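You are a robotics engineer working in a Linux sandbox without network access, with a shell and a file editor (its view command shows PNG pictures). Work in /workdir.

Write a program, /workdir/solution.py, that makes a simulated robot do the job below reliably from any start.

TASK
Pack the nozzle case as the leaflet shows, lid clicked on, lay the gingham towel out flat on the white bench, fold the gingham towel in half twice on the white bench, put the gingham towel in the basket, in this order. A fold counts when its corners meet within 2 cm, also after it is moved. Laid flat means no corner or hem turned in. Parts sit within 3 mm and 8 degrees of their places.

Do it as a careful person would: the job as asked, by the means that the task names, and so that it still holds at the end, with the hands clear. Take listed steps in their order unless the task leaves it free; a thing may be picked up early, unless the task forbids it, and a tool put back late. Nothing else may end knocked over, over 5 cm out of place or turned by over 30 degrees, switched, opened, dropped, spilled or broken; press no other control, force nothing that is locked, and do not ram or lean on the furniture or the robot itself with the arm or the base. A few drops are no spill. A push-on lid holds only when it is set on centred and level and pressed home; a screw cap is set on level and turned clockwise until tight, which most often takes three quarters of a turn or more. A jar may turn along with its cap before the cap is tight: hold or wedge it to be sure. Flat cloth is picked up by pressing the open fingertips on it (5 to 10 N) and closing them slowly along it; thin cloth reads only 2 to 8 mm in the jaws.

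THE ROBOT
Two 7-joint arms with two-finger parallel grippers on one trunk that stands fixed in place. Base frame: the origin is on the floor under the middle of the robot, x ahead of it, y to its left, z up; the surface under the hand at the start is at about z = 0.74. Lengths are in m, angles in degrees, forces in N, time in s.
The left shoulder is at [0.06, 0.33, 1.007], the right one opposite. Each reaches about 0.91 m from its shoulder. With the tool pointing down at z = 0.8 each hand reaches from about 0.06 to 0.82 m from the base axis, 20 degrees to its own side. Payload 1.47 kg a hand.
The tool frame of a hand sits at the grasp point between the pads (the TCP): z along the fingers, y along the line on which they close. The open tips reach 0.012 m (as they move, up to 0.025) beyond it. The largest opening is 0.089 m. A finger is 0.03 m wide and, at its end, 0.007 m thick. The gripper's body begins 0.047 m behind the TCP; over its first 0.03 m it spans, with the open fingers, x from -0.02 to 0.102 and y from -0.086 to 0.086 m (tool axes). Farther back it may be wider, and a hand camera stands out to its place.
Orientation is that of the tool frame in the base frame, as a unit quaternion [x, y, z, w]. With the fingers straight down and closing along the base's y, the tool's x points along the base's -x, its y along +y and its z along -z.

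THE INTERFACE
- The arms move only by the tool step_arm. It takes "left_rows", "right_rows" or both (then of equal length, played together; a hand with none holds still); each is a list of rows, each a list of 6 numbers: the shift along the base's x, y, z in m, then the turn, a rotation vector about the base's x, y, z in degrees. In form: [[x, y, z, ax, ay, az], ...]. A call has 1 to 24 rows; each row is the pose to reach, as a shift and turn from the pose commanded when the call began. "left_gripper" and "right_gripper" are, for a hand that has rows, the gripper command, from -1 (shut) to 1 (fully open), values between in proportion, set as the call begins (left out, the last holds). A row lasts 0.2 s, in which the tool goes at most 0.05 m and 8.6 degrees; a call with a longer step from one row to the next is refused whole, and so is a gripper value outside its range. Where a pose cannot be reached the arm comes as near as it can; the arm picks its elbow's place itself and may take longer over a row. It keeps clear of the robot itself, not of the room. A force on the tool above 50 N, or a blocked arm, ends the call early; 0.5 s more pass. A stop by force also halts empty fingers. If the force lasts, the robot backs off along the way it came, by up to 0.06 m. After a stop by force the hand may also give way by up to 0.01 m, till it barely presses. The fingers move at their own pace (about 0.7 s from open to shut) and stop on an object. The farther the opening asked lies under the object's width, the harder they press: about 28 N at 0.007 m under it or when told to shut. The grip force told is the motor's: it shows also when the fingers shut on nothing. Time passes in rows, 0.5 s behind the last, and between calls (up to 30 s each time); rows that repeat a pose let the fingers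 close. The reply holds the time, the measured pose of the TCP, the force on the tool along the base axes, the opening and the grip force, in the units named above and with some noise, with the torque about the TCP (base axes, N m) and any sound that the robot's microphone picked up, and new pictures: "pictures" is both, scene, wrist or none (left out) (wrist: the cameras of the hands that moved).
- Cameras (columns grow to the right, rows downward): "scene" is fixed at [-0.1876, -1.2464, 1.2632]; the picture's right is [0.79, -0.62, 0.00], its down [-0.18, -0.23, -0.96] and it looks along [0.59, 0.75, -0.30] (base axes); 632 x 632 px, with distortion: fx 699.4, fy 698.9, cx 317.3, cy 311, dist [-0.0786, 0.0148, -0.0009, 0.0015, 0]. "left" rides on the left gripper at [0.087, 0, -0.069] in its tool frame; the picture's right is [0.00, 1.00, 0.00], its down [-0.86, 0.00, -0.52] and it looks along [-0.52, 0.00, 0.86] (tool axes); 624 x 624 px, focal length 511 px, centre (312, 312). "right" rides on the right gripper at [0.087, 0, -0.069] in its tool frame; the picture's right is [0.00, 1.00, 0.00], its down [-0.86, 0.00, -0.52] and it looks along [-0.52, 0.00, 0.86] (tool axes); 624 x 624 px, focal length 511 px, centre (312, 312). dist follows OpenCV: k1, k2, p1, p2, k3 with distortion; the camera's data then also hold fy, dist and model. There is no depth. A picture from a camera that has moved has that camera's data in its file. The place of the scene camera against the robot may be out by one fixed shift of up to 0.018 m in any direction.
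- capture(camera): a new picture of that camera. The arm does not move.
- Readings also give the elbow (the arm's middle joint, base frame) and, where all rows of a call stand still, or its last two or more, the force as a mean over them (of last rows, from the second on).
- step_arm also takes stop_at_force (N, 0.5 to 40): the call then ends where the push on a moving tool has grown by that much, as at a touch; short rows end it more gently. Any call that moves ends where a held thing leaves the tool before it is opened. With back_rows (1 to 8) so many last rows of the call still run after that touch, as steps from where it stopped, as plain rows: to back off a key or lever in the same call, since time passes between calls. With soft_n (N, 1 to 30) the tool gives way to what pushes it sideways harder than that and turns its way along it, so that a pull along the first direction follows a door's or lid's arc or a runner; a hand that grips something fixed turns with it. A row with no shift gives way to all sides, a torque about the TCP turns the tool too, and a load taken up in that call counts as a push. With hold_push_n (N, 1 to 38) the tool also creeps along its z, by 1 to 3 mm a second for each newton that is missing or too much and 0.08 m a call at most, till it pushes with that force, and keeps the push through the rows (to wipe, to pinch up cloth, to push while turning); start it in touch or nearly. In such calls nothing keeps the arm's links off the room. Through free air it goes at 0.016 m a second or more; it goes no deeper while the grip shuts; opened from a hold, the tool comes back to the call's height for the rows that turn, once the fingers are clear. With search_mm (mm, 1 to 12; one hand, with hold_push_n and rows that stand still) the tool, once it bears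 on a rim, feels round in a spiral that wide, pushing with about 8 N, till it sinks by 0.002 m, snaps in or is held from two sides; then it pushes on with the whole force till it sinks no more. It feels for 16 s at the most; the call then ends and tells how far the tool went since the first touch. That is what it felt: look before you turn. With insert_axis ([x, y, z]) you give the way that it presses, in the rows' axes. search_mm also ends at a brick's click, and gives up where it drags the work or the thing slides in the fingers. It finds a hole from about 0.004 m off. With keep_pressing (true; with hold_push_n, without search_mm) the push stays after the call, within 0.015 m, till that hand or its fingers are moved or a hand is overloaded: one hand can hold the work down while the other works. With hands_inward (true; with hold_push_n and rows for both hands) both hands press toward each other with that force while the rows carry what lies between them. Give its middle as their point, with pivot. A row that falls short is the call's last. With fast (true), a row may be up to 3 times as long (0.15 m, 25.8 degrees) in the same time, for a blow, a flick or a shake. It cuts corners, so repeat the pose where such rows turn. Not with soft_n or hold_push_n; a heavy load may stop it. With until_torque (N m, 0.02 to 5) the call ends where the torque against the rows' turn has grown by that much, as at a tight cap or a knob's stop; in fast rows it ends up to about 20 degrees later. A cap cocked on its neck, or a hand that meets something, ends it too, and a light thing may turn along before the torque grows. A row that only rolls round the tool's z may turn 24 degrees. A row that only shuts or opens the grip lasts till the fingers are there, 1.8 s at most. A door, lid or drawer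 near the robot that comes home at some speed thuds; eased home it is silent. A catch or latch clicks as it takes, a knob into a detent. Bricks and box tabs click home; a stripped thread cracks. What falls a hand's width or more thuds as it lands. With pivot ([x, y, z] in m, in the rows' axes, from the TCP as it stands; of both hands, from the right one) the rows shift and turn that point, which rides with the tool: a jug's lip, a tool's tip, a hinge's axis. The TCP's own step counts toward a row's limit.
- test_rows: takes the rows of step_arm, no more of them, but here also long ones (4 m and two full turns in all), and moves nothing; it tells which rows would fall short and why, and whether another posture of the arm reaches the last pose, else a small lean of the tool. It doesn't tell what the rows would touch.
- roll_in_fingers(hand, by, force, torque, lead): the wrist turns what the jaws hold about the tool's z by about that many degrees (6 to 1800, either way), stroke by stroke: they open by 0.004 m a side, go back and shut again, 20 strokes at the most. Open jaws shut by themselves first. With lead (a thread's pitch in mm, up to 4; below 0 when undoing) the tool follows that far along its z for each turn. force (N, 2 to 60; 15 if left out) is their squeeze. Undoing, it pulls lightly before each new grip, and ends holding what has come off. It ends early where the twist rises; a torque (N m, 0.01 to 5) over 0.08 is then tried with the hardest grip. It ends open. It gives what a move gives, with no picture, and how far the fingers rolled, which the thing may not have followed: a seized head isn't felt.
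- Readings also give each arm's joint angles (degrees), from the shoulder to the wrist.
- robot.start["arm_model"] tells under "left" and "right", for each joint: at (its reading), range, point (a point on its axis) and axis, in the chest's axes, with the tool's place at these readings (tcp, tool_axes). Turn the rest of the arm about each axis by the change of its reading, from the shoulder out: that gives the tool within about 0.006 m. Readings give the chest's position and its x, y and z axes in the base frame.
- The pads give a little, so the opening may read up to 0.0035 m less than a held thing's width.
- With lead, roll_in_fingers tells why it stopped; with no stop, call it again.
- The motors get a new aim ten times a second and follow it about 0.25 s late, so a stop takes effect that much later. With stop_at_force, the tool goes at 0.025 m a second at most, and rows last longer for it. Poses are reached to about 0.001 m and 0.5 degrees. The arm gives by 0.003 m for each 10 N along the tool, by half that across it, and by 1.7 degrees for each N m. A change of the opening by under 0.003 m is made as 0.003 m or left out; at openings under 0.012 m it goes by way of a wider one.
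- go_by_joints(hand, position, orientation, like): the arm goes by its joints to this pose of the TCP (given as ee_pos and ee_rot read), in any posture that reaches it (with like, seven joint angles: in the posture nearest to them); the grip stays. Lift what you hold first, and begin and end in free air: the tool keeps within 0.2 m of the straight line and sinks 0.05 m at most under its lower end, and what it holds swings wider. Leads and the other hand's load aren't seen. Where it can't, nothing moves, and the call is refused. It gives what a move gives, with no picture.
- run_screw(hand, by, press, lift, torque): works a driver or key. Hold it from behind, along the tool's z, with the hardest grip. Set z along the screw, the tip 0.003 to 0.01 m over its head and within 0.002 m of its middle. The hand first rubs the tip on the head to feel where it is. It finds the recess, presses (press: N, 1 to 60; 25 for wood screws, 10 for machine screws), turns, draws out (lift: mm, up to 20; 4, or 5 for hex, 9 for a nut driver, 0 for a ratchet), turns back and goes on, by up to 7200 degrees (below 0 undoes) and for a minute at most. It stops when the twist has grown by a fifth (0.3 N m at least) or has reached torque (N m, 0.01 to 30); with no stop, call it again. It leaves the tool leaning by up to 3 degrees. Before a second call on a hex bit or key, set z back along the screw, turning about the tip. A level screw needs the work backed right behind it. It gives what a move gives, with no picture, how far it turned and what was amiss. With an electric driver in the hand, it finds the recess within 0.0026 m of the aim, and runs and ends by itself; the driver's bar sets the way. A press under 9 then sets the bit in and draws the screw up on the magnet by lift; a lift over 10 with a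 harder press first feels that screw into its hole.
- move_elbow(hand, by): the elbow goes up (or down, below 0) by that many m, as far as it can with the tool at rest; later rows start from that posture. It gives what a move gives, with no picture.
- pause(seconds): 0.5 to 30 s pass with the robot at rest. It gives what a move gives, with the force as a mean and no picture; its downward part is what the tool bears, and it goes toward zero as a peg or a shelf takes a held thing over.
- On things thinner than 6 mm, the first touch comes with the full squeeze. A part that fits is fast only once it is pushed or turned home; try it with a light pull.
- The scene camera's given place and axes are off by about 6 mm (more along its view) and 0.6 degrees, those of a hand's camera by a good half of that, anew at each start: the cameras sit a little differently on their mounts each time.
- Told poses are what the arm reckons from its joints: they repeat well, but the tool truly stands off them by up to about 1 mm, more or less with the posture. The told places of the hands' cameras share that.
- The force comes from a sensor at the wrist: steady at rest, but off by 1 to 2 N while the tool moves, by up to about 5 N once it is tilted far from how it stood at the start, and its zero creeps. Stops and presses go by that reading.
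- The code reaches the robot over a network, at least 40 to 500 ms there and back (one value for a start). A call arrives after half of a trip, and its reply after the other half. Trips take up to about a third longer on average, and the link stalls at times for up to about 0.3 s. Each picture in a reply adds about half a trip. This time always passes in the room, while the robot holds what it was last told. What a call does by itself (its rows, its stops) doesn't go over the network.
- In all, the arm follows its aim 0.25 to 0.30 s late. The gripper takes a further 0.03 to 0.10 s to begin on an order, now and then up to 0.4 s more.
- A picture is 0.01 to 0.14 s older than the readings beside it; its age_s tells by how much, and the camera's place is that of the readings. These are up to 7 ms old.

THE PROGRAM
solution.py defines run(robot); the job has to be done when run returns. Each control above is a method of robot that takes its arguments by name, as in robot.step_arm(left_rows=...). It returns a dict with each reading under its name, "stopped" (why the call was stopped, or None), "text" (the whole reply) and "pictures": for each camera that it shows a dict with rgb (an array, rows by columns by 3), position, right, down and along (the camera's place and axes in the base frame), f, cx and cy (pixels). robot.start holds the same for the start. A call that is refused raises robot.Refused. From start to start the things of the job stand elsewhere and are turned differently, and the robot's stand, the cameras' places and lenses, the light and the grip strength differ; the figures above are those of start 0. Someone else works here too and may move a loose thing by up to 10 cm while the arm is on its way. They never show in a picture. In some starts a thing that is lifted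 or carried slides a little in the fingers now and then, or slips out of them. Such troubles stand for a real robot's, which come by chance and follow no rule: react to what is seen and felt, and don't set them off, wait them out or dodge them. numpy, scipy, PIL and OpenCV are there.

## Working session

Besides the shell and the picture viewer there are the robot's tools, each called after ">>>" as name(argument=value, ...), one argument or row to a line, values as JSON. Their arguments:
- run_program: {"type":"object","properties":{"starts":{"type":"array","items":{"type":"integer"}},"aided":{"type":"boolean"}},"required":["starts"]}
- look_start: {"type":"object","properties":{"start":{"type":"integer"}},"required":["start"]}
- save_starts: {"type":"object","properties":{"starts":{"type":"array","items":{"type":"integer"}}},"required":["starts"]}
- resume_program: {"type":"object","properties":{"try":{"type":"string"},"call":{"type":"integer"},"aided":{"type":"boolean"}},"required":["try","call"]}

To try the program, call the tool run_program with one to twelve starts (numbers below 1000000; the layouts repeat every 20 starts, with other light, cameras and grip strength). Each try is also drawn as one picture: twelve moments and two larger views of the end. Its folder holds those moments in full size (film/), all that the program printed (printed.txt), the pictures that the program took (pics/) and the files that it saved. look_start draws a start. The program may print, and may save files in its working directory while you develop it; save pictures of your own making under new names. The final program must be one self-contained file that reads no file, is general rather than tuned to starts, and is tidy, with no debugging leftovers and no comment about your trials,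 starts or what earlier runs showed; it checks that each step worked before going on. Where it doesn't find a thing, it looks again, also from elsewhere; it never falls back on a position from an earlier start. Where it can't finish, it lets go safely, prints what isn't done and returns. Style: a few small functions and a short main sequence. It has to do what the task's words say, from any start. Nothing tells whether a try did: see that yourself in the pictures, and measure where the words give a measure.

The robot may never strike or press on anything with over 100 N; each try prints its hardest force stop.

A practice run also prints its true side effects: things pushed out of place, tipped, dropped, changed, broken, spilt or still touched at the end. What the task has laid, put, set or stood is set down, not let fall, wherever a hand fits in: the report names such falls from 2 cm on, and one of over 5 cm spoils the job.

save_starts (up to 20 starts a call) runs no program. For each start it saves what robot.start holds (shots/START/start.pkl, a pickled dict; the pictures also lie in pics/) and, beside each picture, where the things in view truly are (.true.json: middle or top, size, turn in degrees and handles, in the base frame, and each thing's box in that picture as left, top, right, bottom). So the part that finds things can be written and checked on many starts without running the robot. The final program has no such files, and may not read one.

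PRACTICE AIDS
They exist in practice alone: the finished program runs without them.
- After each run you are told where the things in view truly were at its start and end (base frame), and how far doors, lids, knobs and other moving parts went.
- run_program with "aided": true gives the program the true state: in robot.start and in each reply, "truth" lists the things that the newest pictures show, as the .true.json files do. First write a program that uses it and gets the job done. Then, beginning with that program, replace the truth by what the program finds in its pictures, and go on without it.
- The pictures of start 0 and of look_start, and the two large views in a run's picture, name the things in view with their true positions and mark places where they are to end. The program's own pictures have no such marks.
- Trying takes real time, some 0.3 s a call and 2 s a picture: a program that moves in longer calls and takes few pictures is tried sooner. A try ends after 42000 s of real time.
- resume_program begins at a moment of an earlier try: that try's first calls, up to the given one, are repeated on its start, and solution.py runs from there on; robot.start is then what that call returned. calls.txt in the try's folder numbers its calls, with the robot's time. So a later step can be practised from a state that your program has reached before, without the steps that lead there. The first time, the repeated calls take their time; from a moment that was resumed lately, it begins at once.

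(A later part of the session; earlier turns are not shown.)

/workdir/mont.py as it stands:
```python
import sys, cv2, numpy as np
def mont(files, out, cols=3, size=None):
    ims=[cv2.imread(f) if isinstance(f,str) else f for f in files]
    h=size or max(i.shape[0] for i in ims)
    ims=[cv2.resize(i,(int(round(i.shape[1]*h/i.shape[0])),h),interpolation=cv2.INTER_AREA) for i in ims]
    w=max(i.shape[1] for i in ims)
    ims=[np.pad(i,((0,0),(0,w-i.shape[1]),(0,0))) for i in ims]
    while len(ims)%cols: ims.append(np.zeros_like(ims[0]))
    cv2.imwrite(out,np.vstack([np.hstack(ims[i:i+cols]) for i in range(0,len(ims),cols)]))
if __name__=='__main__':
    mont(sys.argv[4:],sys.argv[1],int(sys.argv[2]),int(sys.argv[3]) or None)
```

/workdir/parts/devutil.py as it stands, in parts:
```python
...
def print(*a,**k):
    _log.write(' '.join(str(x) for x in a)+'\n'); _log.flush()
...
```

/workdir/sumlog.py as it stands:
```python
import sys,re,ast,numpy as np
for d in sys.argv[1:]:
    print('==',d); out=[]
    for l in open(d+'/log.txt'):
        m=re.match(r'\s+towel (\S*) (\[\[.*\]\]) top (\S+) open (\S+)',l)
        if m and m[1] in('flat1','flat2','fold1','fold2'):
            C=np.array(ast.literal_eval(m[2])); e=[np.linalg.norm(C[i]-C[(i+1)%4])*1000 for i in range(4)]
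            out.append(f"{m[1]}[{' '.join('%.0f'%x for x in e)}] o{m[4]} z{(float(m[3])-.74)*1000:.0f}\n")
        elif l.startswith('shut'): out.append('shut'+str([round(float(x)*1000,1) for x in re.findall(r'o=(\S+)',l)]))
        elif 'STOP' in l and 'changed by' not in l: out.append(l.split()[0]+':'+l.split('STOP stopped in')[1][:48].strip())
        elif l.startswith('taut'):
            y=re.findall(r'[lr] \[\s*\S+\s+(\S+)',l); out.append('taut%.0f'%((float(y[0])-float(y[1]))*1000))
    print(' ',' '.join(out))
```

View /workdir/v/a.png

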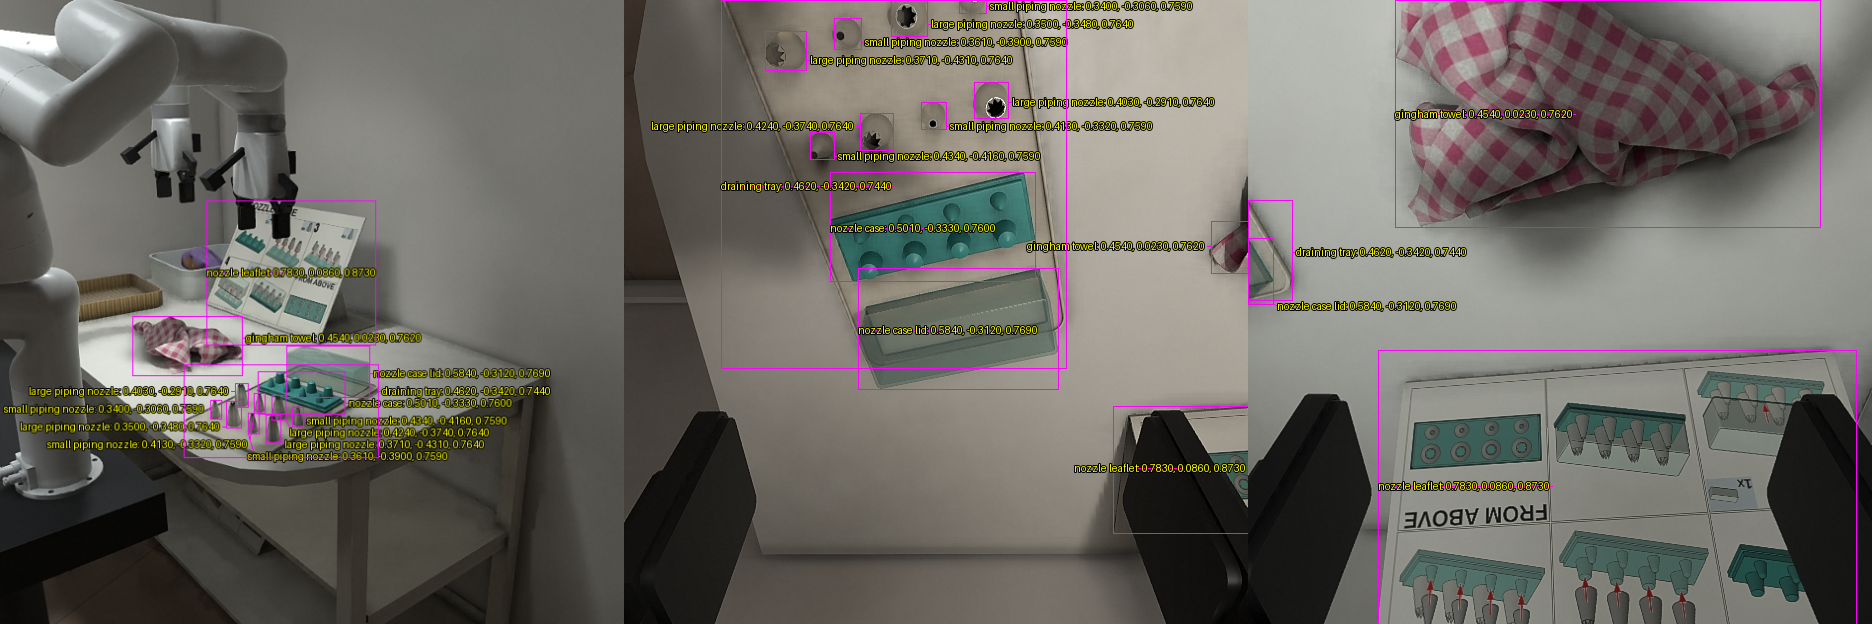

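```bash
cd /workdir && python3 mont.py v/a.png 4 480 runs/005_start100/00{1,3,5,7}_left*.png runs/005_start101/00{3,5,7,9}_left*.png runs/005_start102/00{3,5,7,9}_left*.png && cat runs/005_start100/log.txt | cut -c1-260 | head -40
```

```text
top t=5.5 real=20 | l [0.4063 0.0349 1.1597] F[-1.1, 1.1, -0.4] o=0.0888 | r [ 0.4054 -0.3052  0.9502] F[0.2, 0.2, 0.0] o=0.0888 
   towel start [[0.441, 0.047, 0.741], [0.523, -0.1, 0.745], [0.374, -0.082, 0.741], [0.417, 0.193, 0.761]] top 0.811 open 0.21 {}
shut t=12.8 real=106 | l [0.4223 0.1878 0.7662] F[0.5, -1.0, 4.5] o=0.0028 | r [ 0.3835 -0.0721  0.7675] F[-0.3, 0.6, 5.8] o=0.0023 
up t=15.3 real=155 | l [0.5039 0.1522 1.1078] F[0.1, -0.2, -0.2] o=0.0028 | r [ 0.504  -0.1036  1.1066] F[0.4, 0.2, -0.4] o=0.0023 
taut t=18.0 real=201 | l [0.5048 0.1933 1.1073] F[0.0, -1.9, 0.1] o=0.0028 | r [ 0.5043 -0.1432  1.1069] F[0.2, 1.7, 0.0] o=0.0023 | STOP stopped in row 6 (right hand): the force on the tool changed by as muc
   towel  [[0.58, 0.237, 0.837], [0.529, -0.161, 0.804], [0.503, -0.149, 1.074], [0.502, 0.193, 1.095]] top 1.108 open 0.12 {}
       left nearest corner 3 [-0.0028 -0.0003 -0.0123]
       right nearest corner 2 [-0.0013 -0.0058 -0.0329]
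laid t=22.8 real=290 | l [0.3055 0.1895 0.7721] F[0.1, -0.1, 0.3] o=0.0028 | r [ 0.3055 -0.1402  0.7716] F[0.4, -0.2, 0.3] o=0.0023 
top t=27.8 real=334 | l [0.4056 0.0347 1.1601] F[-1.2, 0.9, -0.3] o=0.0888 | r [ 0.4062 -0.3058  0.9496] F[0.3, 0.1, 0.0] o=0.0888 
   towel flat1 [[0.567, 0.286, 0.741], [0.564, -0.14, 0.741], [0.311, -0.188, 0.741], [0.276, 0.236, 0.741]] top 0.764 open 0.92 {}
shut t=35.9 real=406 | l [0.3003 0.2175 0.7664] F[0.6, -0.6, 5.3] o=0.0 | r [ 0.333  -0.1656  0.7665] F[1.0, 0.0, 5.8] o=0.0099 
up t=38.6 real=445 | l [0.5049 0.2131 1.1082] F[-0.1, -0.1, 0.4] o=0.0 | r [ 0.5041 -0.1635  1.1076] F[0.4, -0.2, -0.3] o=0.0099 
taut t=41.0 real=476 | l [0.5049 0.2556 1.1075] F[0.0, 0.0, 0.6] o=0.0 | r [ 0.5044 -0.2066  1.1074] F[0.3, 0.1, -0.1] o=0.0099 
   towel  [[0.484, 0.071, 0.741], [0.509, -0.265, 0.799], [0.492, -0.246, 1.105], [0.302, -0.186, 0.741]] top 1.105 open 0.36 {}
       left nearest corner 0 [-0.0209 -0.1846 -0.3665]
       right nearest corner 2 [-0.0124 -0.0394 -0.0024]
laid t=45.8 real=560 | l [0.3063 0.2517 0.7694] F[-0.4, -0.1, 0.4] o=0.0 | r [ 0.306  -0.2024  0.7696] F[0.5, 0.1, 0.8] o=0.0099 
top t=51.8 real=619 | l [0.405  0.0356 1.1581] F[-1.2, 1.1, -0.2] o=0.0883 | r [ 0.4043 -0.3066  0.9478] F[0.4, 0.0, 0.0] o=0.0883 
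   towel flat2 [[0.445, 0.049, 0.741], [0.503, -0.233, 0.741], [0.275, -0.237, 0.744], [0.34, -0.238, 0.741]] top 0.785 open 0.42 {}
shut t=60.6 real=748 | l [0.4275 0.0251 0.7656] F[-0.5, 0.5, 6.0] o=0.0 | r [ 0.4763 -0.2184  0.7714] F[-1.4, 1.4, 5.7] o=0.0021 
fold1 t=63.4 real=803 | l [ 0.3582 -0.1244  0.8472] F[-0.1, -0.2, 0.1] o=0.0 | r [ 0.3568 -0.2212  0.8502] F[0.5, -0.1, 0.0] o=0.0021 | STOP stopped in row 11 (left hand): the arm was blocked (arm near the other stops so far: 1
   towel  [[0.435, 0.049, 0.741], [0.369, -0.225, 0.753], [0.28, -0.251, 0.744], [0.346, -0.248, 0.741]] top 0.844 open 0.35 {}
       left nearest corner 1 [ 0.0108 -0.1006 -0.0942]
       right nearest corner 1 [ 0.0122 -0.0038 -0.0972]
top t=70.9 real=843 | l [0.4068 0.035  1.1615] F[-1.0, 1.1, -0.2] o=0.0888 | r [ 0.4066 -0.3044  0.9505] F[0.3, 0.0, 0.1] o=0.0888  stops so far: 1
   towel fold1 [[0.435, 0.049, 0.741], [0.368, -0.224, 0.754], [0.279, -0.251, 0.744], [0.346, -0.247, 0.741]] top 0.808 open 0.35 {}
shut t=82.4 real=975 | l [ 0.4441 -0.1527  0.7684] F[0.0, 0.3, 5.5] o=0.0023 | r [ 0.4069 -0.3046  0.9508] F[0.4, 0.0, 0.1] o=0.0888  stops so far: 1
fold2 t=84.9 real=1014 | l [ 0.4266 -0.1997  0.8976] F[7.9, 29.3, 3.6] o=0.0023 | r [ 0.4045 -0.3148  0.9475] F[-7.2, -29.5, -2.6] o=0.0851  stops so far: 1
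   towel  [[0.431, 0.037, 0.759], [0.454, -0.203, 0.747], [0.279, -0.251, 0.745], [0.345, -0.247, 0.741]] top 0.894 open 0.27 {}
       left nearest corner 1 [ 0.0274 -0.0033 -0.1506]
       right nearest corner 3 [-0.0595  0.0678 -0.2065]
top t=90.1 real=1050 | l [0.4211 0.0703 1.2791] F[-0.9, 0.8, -0.3] o=0.0888 | r [ 0.4071 -0.3045  0.9511] F[0.3, -0.1, 0.1] o=0.0888  stops so far: 1
   towel fold2 [[0.433, 0.046, 0.745], [0.45, -0.202, 0.747], [0.279, -0.251, 0.745], [0.345, -0.247, 0.741]] top 0.819 open 0.28 {}
shut t=97.6 real=1080 | l [ 0.4518 -0.144   0.871 ] F[0.0, 0.3, 0.6] o=0.0 | r [ 0.4071 -0.3046  0.9511] F[0.3, -0.2, -0.3] o=0.0888  stops so far: 1
lifted t=100.8 real=1099 | l [ 0.4794 -0.0888  1.0405] F[-0.4, 0.2, 0.7] o=0.0 | r [ 0.4069 -0.3049  0.9511] F[0.3, -0.1, -0.3] o=0.0888  stops so far: 1
   towel  [[0.433, 0.046, 0.744], [0.45, -0.202, 0.747], [0.279, -0.251, 0.745], [0.345, -0.247, 0.741]] top 0.819 open 0.28 {}
inbasket t=108.7 real=1138 | l [0.3495 0.476  0.7851] F[-0.1, 0.3, 0.7] o=0.0 | r [ 0.4069 -0.3047  0.9511] F[0.5, -0.2, -0.2] o=0.0888  stops so far: 1
   towel  [[0.433, 0.046, 0.744], [0.45, -0.202, 0.747], [0.279, -0.251, 0.745], [0.345, -0.247, 0.741]] top 0.819 open 0.28 {}
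   towel  [[0.433, 0.046, 0.744], [0.45, -0.202, 0.747], [0.279, -0.251, 0.745], [0.345, -0.247, 0.741]] top 0.819 open 0.28 {}
```

View /workdir/v/a.png

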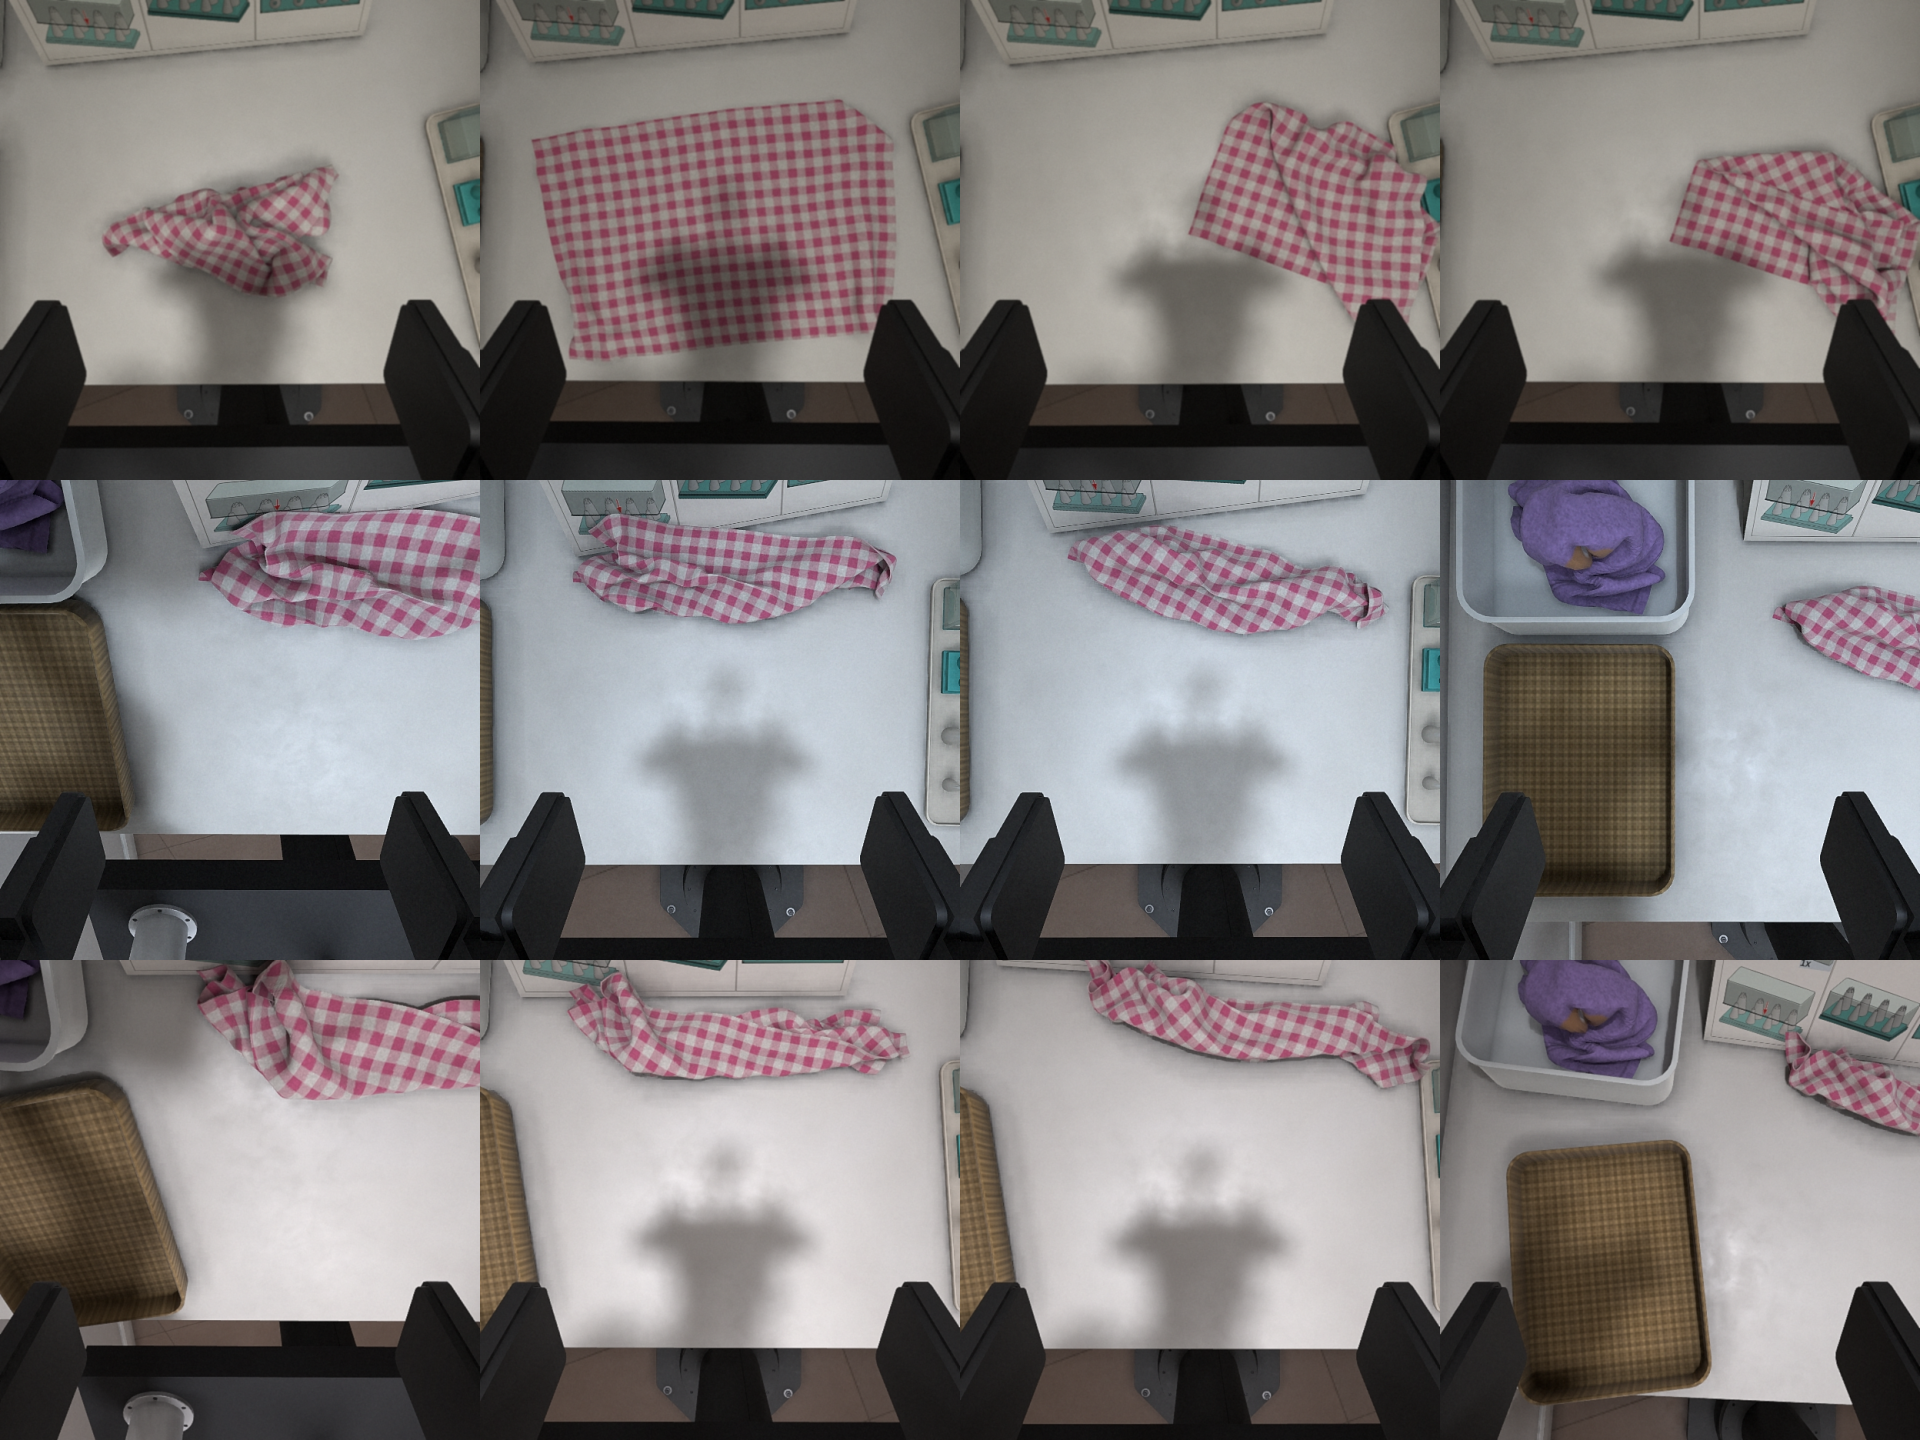

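```bash
cd /workdir && ls runs/004_start103 runs/004_start107 | tr '\n' ' '; python3 sumlog.py runs/005_start10[3-9] runs/005_start11* | cut -c1-200; python3 - <<'E'
import cv2,numpy as np
a=cv2.imread('runs/005_start100/003_left_flat1.png')[100:490,50:560]
b=cv2.imread('start0/pics/000_left.png')
a=cv2.resize(a,None,fx=3,fy=3,interpolation=cv2.INTER_CUBIC)
cv2.imwrite('v/a.png',a)
E
```

```text
runs/004_start103: 001_left_start.pkl 001_left_start.png 002_scene_up.pkl 002_scene_up.png 003_scene_taut.pkl 003_scene_taut.png 004_right_taut.pkl 004_right_taut.png 005_scene_laid.pkl 005_scene_laid.png 006_left_flat.pkl 006_left_flat.png calls.txt film film.png pics printed.txt solution.py  runs/004_start107: 001_left_start.pkl 001_left_start.png 002_scene_up.pkl 002_scene_up.png 003_scene_taut.pkl 003_scene_taut.png 004_right_taut.pkl 004_right_taut.png 005_scene_laid.pkl 005_scene_laid.png 006_left_flat.pkl 006_left_flat.png calls.txt film film.png pics printed.txt solution.py == runs/005_start103
  shut[2.3, 2.1] taut339 flat1[431 259 415 305] o0.94 z22
 shut[4.0, 3.6] taut393 flat2[447 282 438 278] o0.95 z18
 shut[2.7, 3.2] fold1[404 75 452 69] o0.37 z23
 shut[3.2, 88.8] fold2[44 78 105 105] o0.19 z48
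 shut[12.0, 88.8]
== runs/005_start104
  shut[2.9, 2.3] taut335 flat1[426 255 382 306] o0.92 z26
 shut[2.9, 2.3] taut366 flat2[429 262 424 295] o0.96 z15
 shut[2.0, 2.0] fold1[430 128 463 40] o0.43 z45
 shut[0.8, 88.4] fold2[73 127 269 121] o0.28 z44
 shut[0.0, 88.4]
== runs/005_start105
  shut[2.9, 2.0] taut334 flat1[388 53 397 92] o0.26 z63
 shut[0.0, 0.0] taut461 flat2[388 53 397 92] o0.26 z63
 shut[4.1, 9.6] fold1[376 114 371 87] o0.31 z51
 shut[0.0, 88.7] fold2[377 114 377 88] o0.31 z51
 shut[37.7, 88.7] inbasket:row 15 (left hand): the held thing left the too
== runs/005_start106
  shut[3.2, 2.4] taut335 flat1[417 310 404 283] o0.87 z27
 shut[2.0, 3.2] taut392 flat2[473 309 402 298] o0.95 z25
 shut[1.6, 0.0] fold1:row 3 (right hand): the held thing left the too fold1[466 309 433 290] o0.97 z20
 shut[2.8, 88.8] fold2[28 310 273 231] o0.47 z36
 shut[10.8, 88.8]
== runs/005_start107
  shut[2.7, 2.4] taut336 flat1[372 257 407 284] o0.86 z28
 shut[2.4, 3.2] taut393 flat2[458 309 423 287] o0.95 z16
 shut[6.0, 2.4] fold1:row 14 (left hand): the force on the tool passe fold1[405 66 442 84] o0.46 z34
 shut[5.3, 88.7] fold2[391 65 441 85] o0.45 z30
 shut[0.0, 88.7] lifted:row 3 (left hand): the held thing left the tool
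== runs/005_start108
  shut[2.4, 2.4] taut339 flat1[425 255 395 307] o0.93 z25
 shut[2.9, 2.4] taut402 flat2[471 309 429 297] o0.96 z17
 shut[7.9, 2.9] fold1:row 14 (left hand): the held thing left the too fold1[423 91 436 28] o0.51 z30
 shut[4.1, 88.8] fold2[45 91 52 74] o0.27 z28
 shut[4.3, 88.8]
== runs/005_start109
  shut[2.7, 2.3] taut336 flat1[409 19 359 110] o0.23 z73
 shut[0.0, 0.0] taut460 flat2[409 19 359 110] o0.23 z73
 shut[4.6, 7.2] fold1[375 74 337 68] o0.26 z49
 shut[1.9, 88.9] fold2[381 74 345 76] o0.27 z48
 shut[0.0, 88.9]
== runs/005_start110
  shut[2.8, 2.4] taut336 flat1[363 76 405 106] o0.23 z56
 shut[0.0, 0.0] taut460 flat2[363 76 405 106] o0.23 z56
 shut[0.0, 0.0] fold1[359 81 423 121] o0.25 z50
 shut[2.8, 88.4] fold2[211 84 137 150] o0.2 z62
 shut[0.0, 88.4] inbasket:row 16 (left hand): the force on the tool passe
== runs/005_start111
  shut[2.9, 2.3] taut337 flat1[368 257 414 286] o0.86 z24
 shut[2.3, 2.9] taut379 flat2[453 312 431 293] o0.97 z19
 shut[33.5, 2.3] fold1:row 3 (left hand): the held thing left the tool fold1[441 306 428 290] o0.93 z23
 shut[0.0, 88.9] fold2[367 307 376 287] o0.81 z33
 shut[4.4, 88.9]
```

View /workdir/v/a.png

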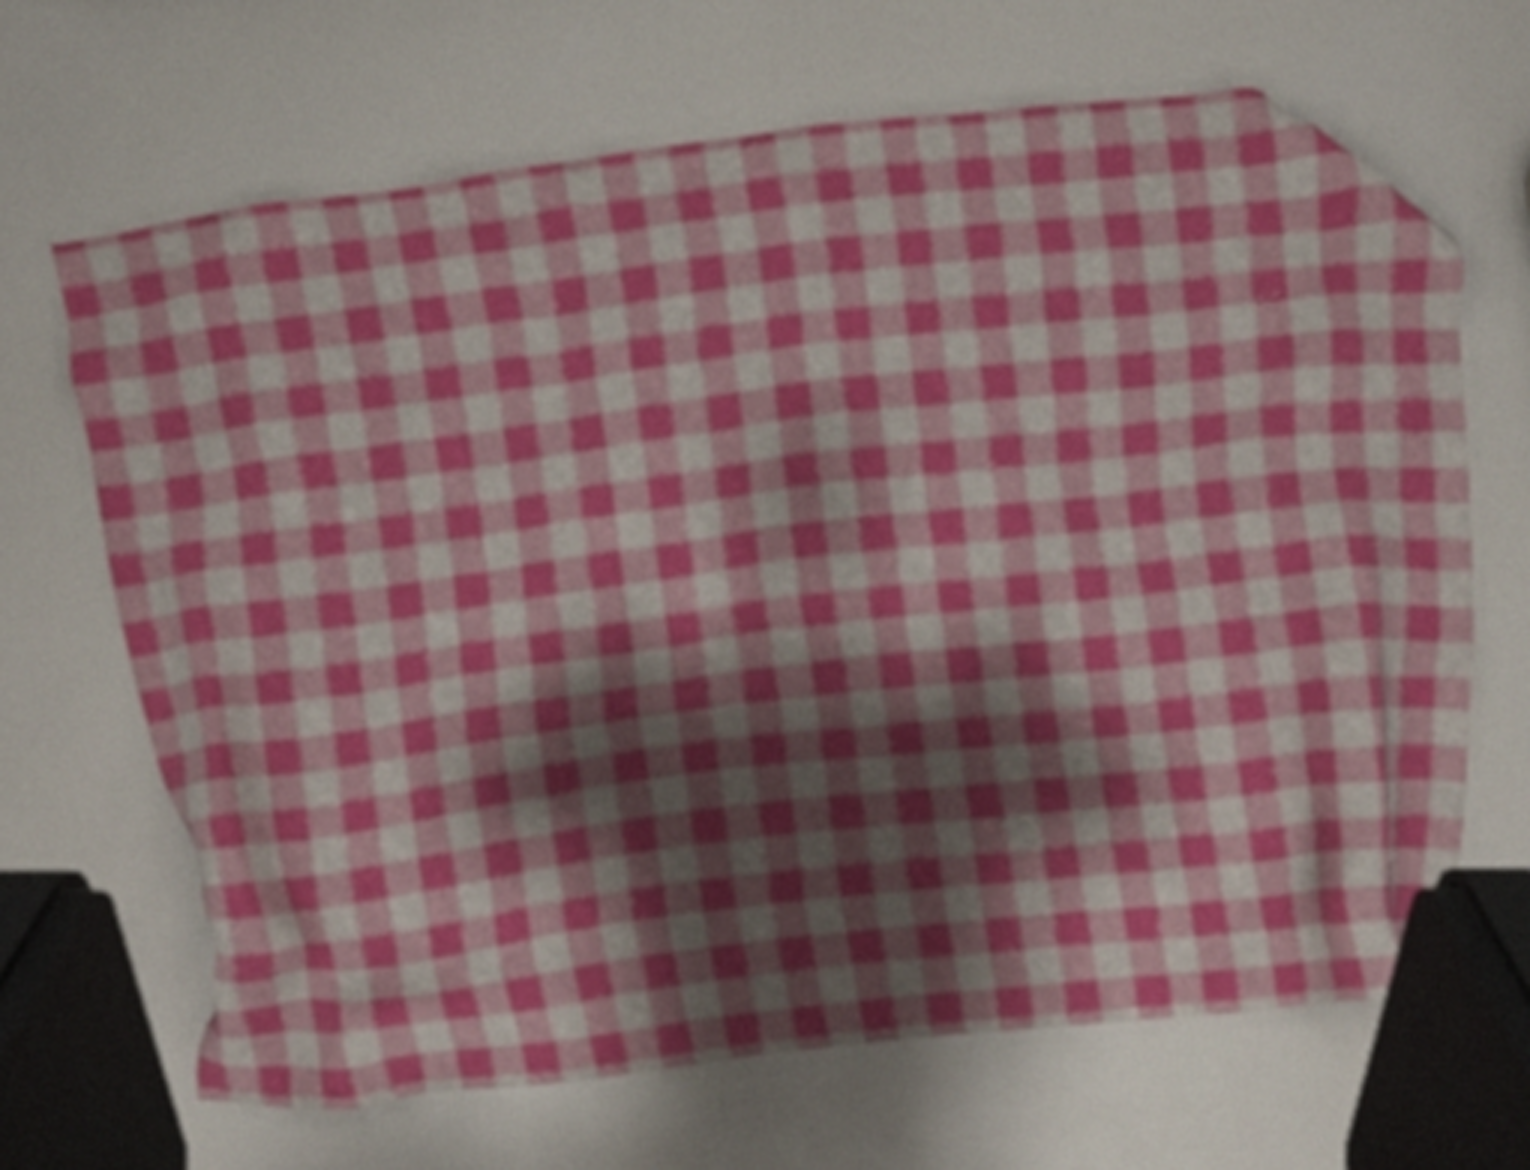

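```bash
cd /workdir && python3 - <<'E'
import cv2,glob
from mont import mont
ims=[]
for s in (103,104,106,107,108,111):
    for t in ('flat1','flat2'):
        ims.append(cv2.imread(glob.glob(f'runs/005_start{s}/*_left_{t}.png')[0])[80:520,20:604])
mont(ims,'v/a.png',4,360)
E
```

```text
(no output)
```

View /workdir/v/a.png

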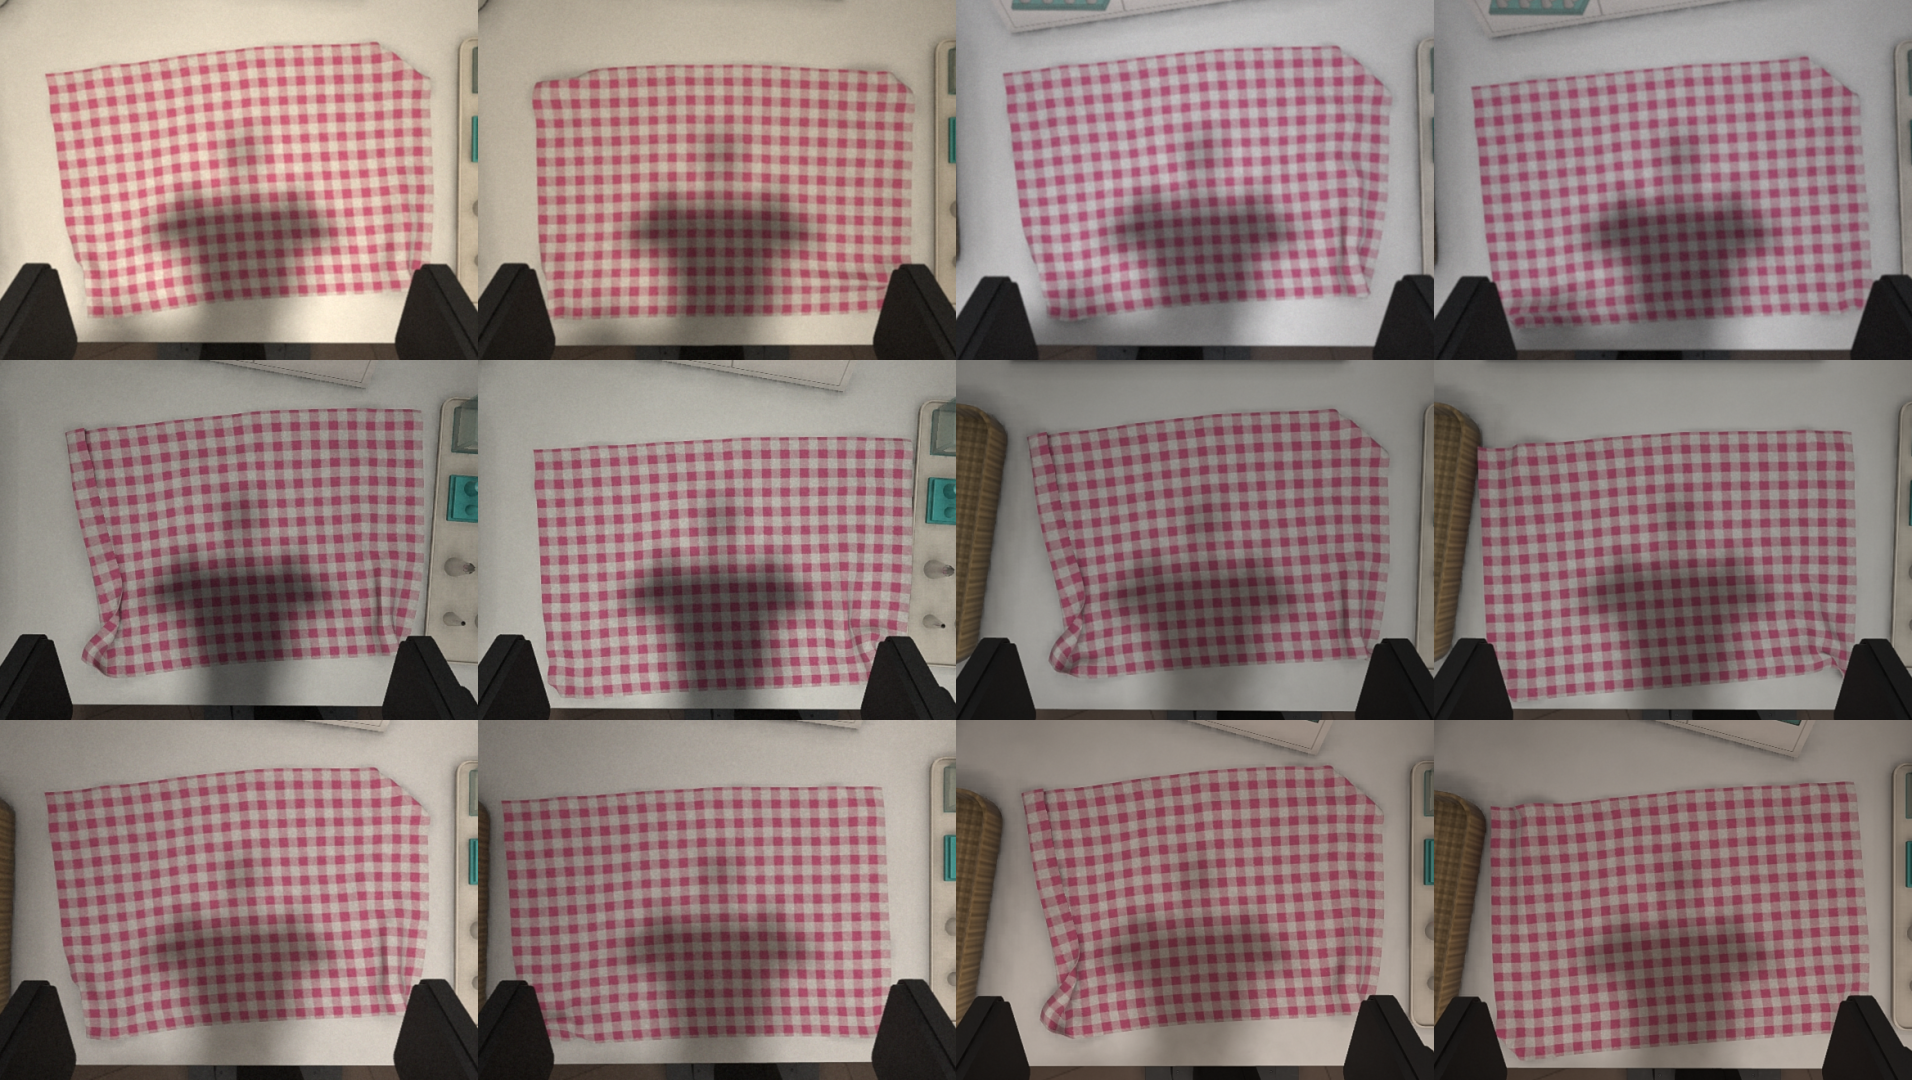

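```bash
cd /workdir && python3 - <<'E'
import json,glob
for f in glob.glob('shots/0/pics/*.true.json'):
    print(f)
    for t in json.load(open(f)) if isinstance(json.load(open(f)),list) else json.load(open(f))['things']:
        if t['name'] in('basket','draining tray','white bench','nozzle leaflet') or 'tub' in t['name']: print('  ',t)
E
grep -n "short" runs/005_start101/calls.txt | head -3; sed -n 1,12p runs/005_start101/calls.txt | cut -c1-200
```

```text
shots/0/pics/000_scene.true.json
   {'name': 'white bench', 'top': [0.596, 0.045, 0.74], 'size': [1.18, 0.68], 'yaw': -90.0}
   {'name': 'draining tray', 'centre': [0.462, -0.342, 0.744], 'size': [0.19, 0.33, 0.008], 'yaw': -76.0, 'tilt': 0, 'foot_top_z': [0.74, 0.748], 'box': [186, 369, 383, 463]}
   {'name': 'nozzle leaflet', 'centre': [0.783, 0.086, 0.873], 'size': [0.42, 0.193, 0.265], 'yaw': -85.0, 'tilt': 0, 'foot_top_z': [0.74, 1.005], 'box': [209, 203, 380, 349]}
shots/0/pics/000_right.true.json
   {'name': 'white bench', 'top': [0.596, 0.045, 0.74], 'size': [1.18, 0.68], 'yaw': -90.0}
   {'name': 'draining tray', 'centre': [0.462, -0.342, 0.744], 'size': [0.19, 0.33, 0.008], 'yaw': -76.0, 'tilt': 0, 'foot_top_z': [0.74, 0.748], 'box': [97, 0, 442, 368]}
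   {'name': 'nozzle leaflet', 'centre': [0.783, 0.086, 0.873], 'size': [0.42, 0.193, 0.265], 'yaw': -85.0, 'tilt': 0, 'foot_top_z': [0.74, 1.005], 'box': [489, 406, 624, 533]}
shots/0/pics/000_left.true.json
   {'name': 'white bench', 'top': [0.596, 0.045, 0.74], 'size': [1.18, 0.68], 'yaw': -90.0}
   {'name': 'draining tray', 'centre': [0.462, -0.342, 0.744], 'size': [0.19, 0.33, 0.008], 'yaw': -76.0, 'tilt': 0, 'foot_top_z': [0.74, 0.748], 'box': [0, 200, 44, 300]}
   {'name': 'nozzle leaflet', 'centre': [0.783, 0.086, 0.873], 'size': [0.42, 0.193, 0.265], 'yaw': -85.0, 'tilt': 0, 'foot_top_z': [0.74, 1.005], 'box': [130, 350, 608, 624]}
1 5.4 s step_arm
2 5.6 s capture
3 7.9 s step_arm
4 9.1 s step_arm
5 10.3 s step_arm
6 12.2 s step_arm
7 14.6 s step_arm
8 17.3 s step_arm
9 17.4 s capture
10 19.1 s step_arm
11 20.4 s step_arm
12 21.3 s step_arm
```

```bash
cd /workdir && python3 - <<'E'
import json,glob,pickle,numpy as np
L={}
for s in range(40):
    for f in glob.glob(f'shots/{s}/pics/*.true.json'):
        d=json.load(open(f)); d=d if isinstance(d,list) else d['things']
        for t in d: L.setdefault(s%20,{}).setdefault(t['name'],t)
for f in glob.glob('runs/00[45]_start*/*.pkl'):
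    s=int(f.split('start')[1].split('/')[0]); p=pickle.load(open(f,'rb'))
    if 'start.pkl' in f or 'flat1' in f:
        for t in p['truth'] or []: L[s%20].setdefault(t['name'],t)
def u(a): return np.array([np.cos(np.radians(a)),np.sin(np.radians(a))])
def box(t,grow=0):
    c=np.array(t.get('centre',t.get('top'))[:2]); a=u(t['yaw'])*(t['size'][0]/2+grow); b=u(t['yaw']+90)*(t['size'][1]/2+grow)
    return np.array([c+a+b,c+a-b,c-a-b,c-a+b])
out={}
for s in range(20):
    l=L[s]; b=l['white bench']['top']; fr=b[0]-.34
    tr=box(l['draining tray'])[:,1].max()
    bs=box(l['basket'],0.012)[:,1].min() if 'basket' in l else None
    lf=box(l['nozzle leaflet'])[:,0].min()
    print(s,'front %.3f'%fr,'by %.3f'%b[1],'tray %.3f'%(tr-b[1]),'basket',None if bs is None else '%.3f'%(bs-b[1]),'leaf %.3f'%(lf-fr), {k:l['basket'][k] for k in l['basket'] if k not in('name','box')} if 'basket' in l else '')
    out[s]=dict(front=fr,tray=tr,basket=bs if bs is not None else b[1]+0.24,by=b[1],B=l.get('basket'))
pickle.dump(out,open('layouts.pkl','wb'))
print(set(k for l in L.values() for k in l))
print([l[k] for l in L.values() for k in l if 'tub' in k or 'box' in k][:2])
E
```

```text
0 front 0.256 by 0.045 tray -0.255 basket 0.293 leaf 0.413 {'top': [0.435, 0.471, 0.745], 'size': [0.225, 0.3], 'yaw': -93.0}
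1 front 0.306 by 0.045 tray -0.285 basket 0.288 leaf 0.404 {'top': [0.504, 0.457, 0.745], 'size': [0.225, 0.3], 'yaw': -90.0}
2 front 0.306 by 0.045 tray -0.297 basket 0.193 leaf 0.445 {'centre': [0.489, 0.397, 0.762], 'size': [0.235, 0.31, 0.045], 'yaw': -79.0, 'tilt': 0, 'foot_top_z': [0.74, 0.785]}
3 front 0.256 by -0.005 tray -0.280 basket 0.282 leaf 0.422 {'top': [0.452, 0.423, 0.745], 'size': [0.225, 0.3], 'yaw': -82.0}
4 front 0.256 by -0.055 tray -0.276 basket 0.273 leaf 0.372 {'top': [0.484, 0.351, 0.745], 'size': [0.225, 0.3], 'yaw': -87.0}
5 front 0.306 by -0.005 tray -0.280 basket 0.294 leaf 0.385 {'top': [0.498, 0.419, 0.745], 'size': [0.225, 0.3], 'yaw': -88.0}
6 front 0.256 by 0.145 tray -0.244 basket 0.294 leaf 0.385 {'top': [0.476, 0.564, 0.745], 'size': [0.225, 0.3], 'yaw': -90.0}
7 front 0.256 by 0.145 tray -0.277 basket 0.210 leaf 0.426 {'centre': [0.471, 0.506, 0.762], 'size': [0.235, 0.31, 0.045], 'yaw': -98.0, 'tilt': 0, 'foot_top_z': [0.74, 0.785]}Traceback (most recent call last):
  File "<stdin>", line 20, in <module>
KeyError: 'nozzle leaflet'
```

```bash
cd /workdir && python3 - <<'E'
import json,glob,pickle,numpy as np
L={}
for s in range(40):
    for f in glob.glob(f'shots/{s}/pics/*.true.json'):
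        d=json.load(open(f)); d=d if isinstance(d,list) else d['things']
        for t in d: L.setdefault(s%20,{}).setdefault(t['name'],t)
for f in glob.glob('runs/00[45]_start*/*.pkl'):
    s=int(f.split('start')[1].split('/')[0]); p=pickle.load(open(f,'rb'))
    for t in p['truth'] or []: L[s%20].setdefault(t['name'],t)
def u(a): return np.array([np.cos(np.radians(a)),np.sin(np.radians(a))])
def box(t,grow=0):
    c=np.array(t.get('centre',t.get('top'))[:2]); a=u(t['yaw'])*(t['size'][0]/2+grow); b=u(t['yaw']+90)*(t['size'][1]/2+grow)
    return np.array([c+a+b,c+a-b,c-a-b,c-a+b])
out={}
for s in range(20):
    l=L[s]; b=l['white bench']['top']; fr=b[0]-.34
    tr=box(l['draining tray'])[:,1].max()
    bs=box(l['basket'],0.005*('top' in l['basket']))[:,1].min() if 'basket' in l else b[1]+0.22
    lf=box(l['nozzle leaflet'])[:,0].min() if 'nozzle leaflet' in l else 0
    print(s,'front %.3f'%fr,'by %.3f'%b[1],'tray %.3f'%(tr-b[1]),'basket %.3f'%(bs-b[1]),'gap %.3f'%(bs-tr),'leaf %.3f'%(lf-fr), 'basket' in l, l['basket']['yaw'] if 'basket' in l else '', l['draining tray']['yaw'])
    out[s]=dict(front=fr,tray=tr,basket=bs,by=b[1],B=l.get('basket'),all=l)
pickle.dump(out,open('layouts.pkl','wb'))
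print(set(k for l in L.values() for k in l))
print([l[k] for l in L.values() for k in l if 'tub' in k or 'box' in k][:2])
E
```

```text
0 front 0.256 by 0.045 tray -0.255 basket 0.301 gap 0.555 leaf 0.413 True -93.0 -76.0
1 front 0.306 by 0.045 tray -0.285 basket 0.295 gap 0.580 leaf 0.404 True -90.0 -91.0
2 front 0.306 by 0.045 tray -0.297 basket 0.207 gap 0.504 leaf 0.445 True -79.0 -86.0
3 front 0.256 by -0.005 tray -0.280 basket 0.290 gap 0.570 leaf 0.422 True -82.0 -90.0
4 front 0.256 by -0.055 tray -0.276 basket 0.281 gap 0.557 leaf 0.372 True -87.0 -88.0
5 front 0.306 by -0.005 tray -0.280 basket 0.269 gap 0.549 leaf 0.385 True -79.0 -90.0
6 front 0.256 by 0.145 tray -0.244 basket 0.301 gap 0.545 leaf 0.385 True -90.0 -94.0
7 front 0.256 by 0.145 tray -0.277 basket 0.223 gap 0.500 leaf 0.426 True -98.0 -92.0
8 front 0.256 by 0.095 tray -0.280 basket 0.261 gap 0.541 leaf 0.404 True -92.0 -90.0
9 front 0.306 by -0.005 tray -0.263 basket 0.277 gap 0.540 leaf 0.407 True -90.0 -88.0
10 front 0.306 by 0.095 tray -0.270 basket 0.222 gap 0.493 leaf 0.378 True -85.0 -92.0
11 front 0.256 by 0.095 tray -0.280 basket 0.219 gap 0.499 leaf 0.376 True -99.0 -90.0
12 front 0.356 by -0.005 tray -0.243 basket 0.271 gap 0.515 leaf -0.356 True -83.0 -91.0
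13 front 0.206 by -0.005 tray -0.274 basket 0.256 gap 0.530 leaf 0.392 True -89.0 -93.0
14 front 0.406 by 0.095 tray -0.280 basket 0.279 gap 0.559 leaf 0.434 True -88.0 -90.0
15 front 0.256 by 0.095 tray -0.280 basket 0.276 gap 0.556 leaf 0.453 True -87.0 -90.0
16 front 0.356 by -0.005 tray -0.280 basket 0.216 gap 0.496 leaf 0.424 True -99.0 -90.0
17 front 0.306 by 0.095 tray -0.267 basket 0.237 gap 0.504 leaf 0.447 True -88.0 -89.0
18 front 0.206 by 0.145 tray -0.287 basket 0.263 gap 0.550 leaf 0.380 True -89.0 -89.0
19 front 0.256 by 0.095 tray -0.280 basket 0.289 gap 0.569 leaf 0.395 True -91.0 -89.0
{'nozzle leaflet', 'washing tub', 'large piping nozzle', 'gingham towel', 'small piping nozzle', 'white bench', 'nozzle case lid', 'purple t-shirt', 'draining tray', 'basket', 'nozzle case'}
[{'name': 'washing tub', 'centre': [0.783, 0.467, 0.782], 'size': [0.27, 0.26, 0.085], 'yaw': -2.0, 'tilt': 0, 'foot_top_z': [0.74, 0.825]}, {'name': 'washing tub', 'centre': [0.815, 0.461, 0.782], 'size': [0.27, 0.26, 0.085], 'yaw': 0.0, 'tilt': 0, 'foot_top_z': [0.74, 0.825]}]
```

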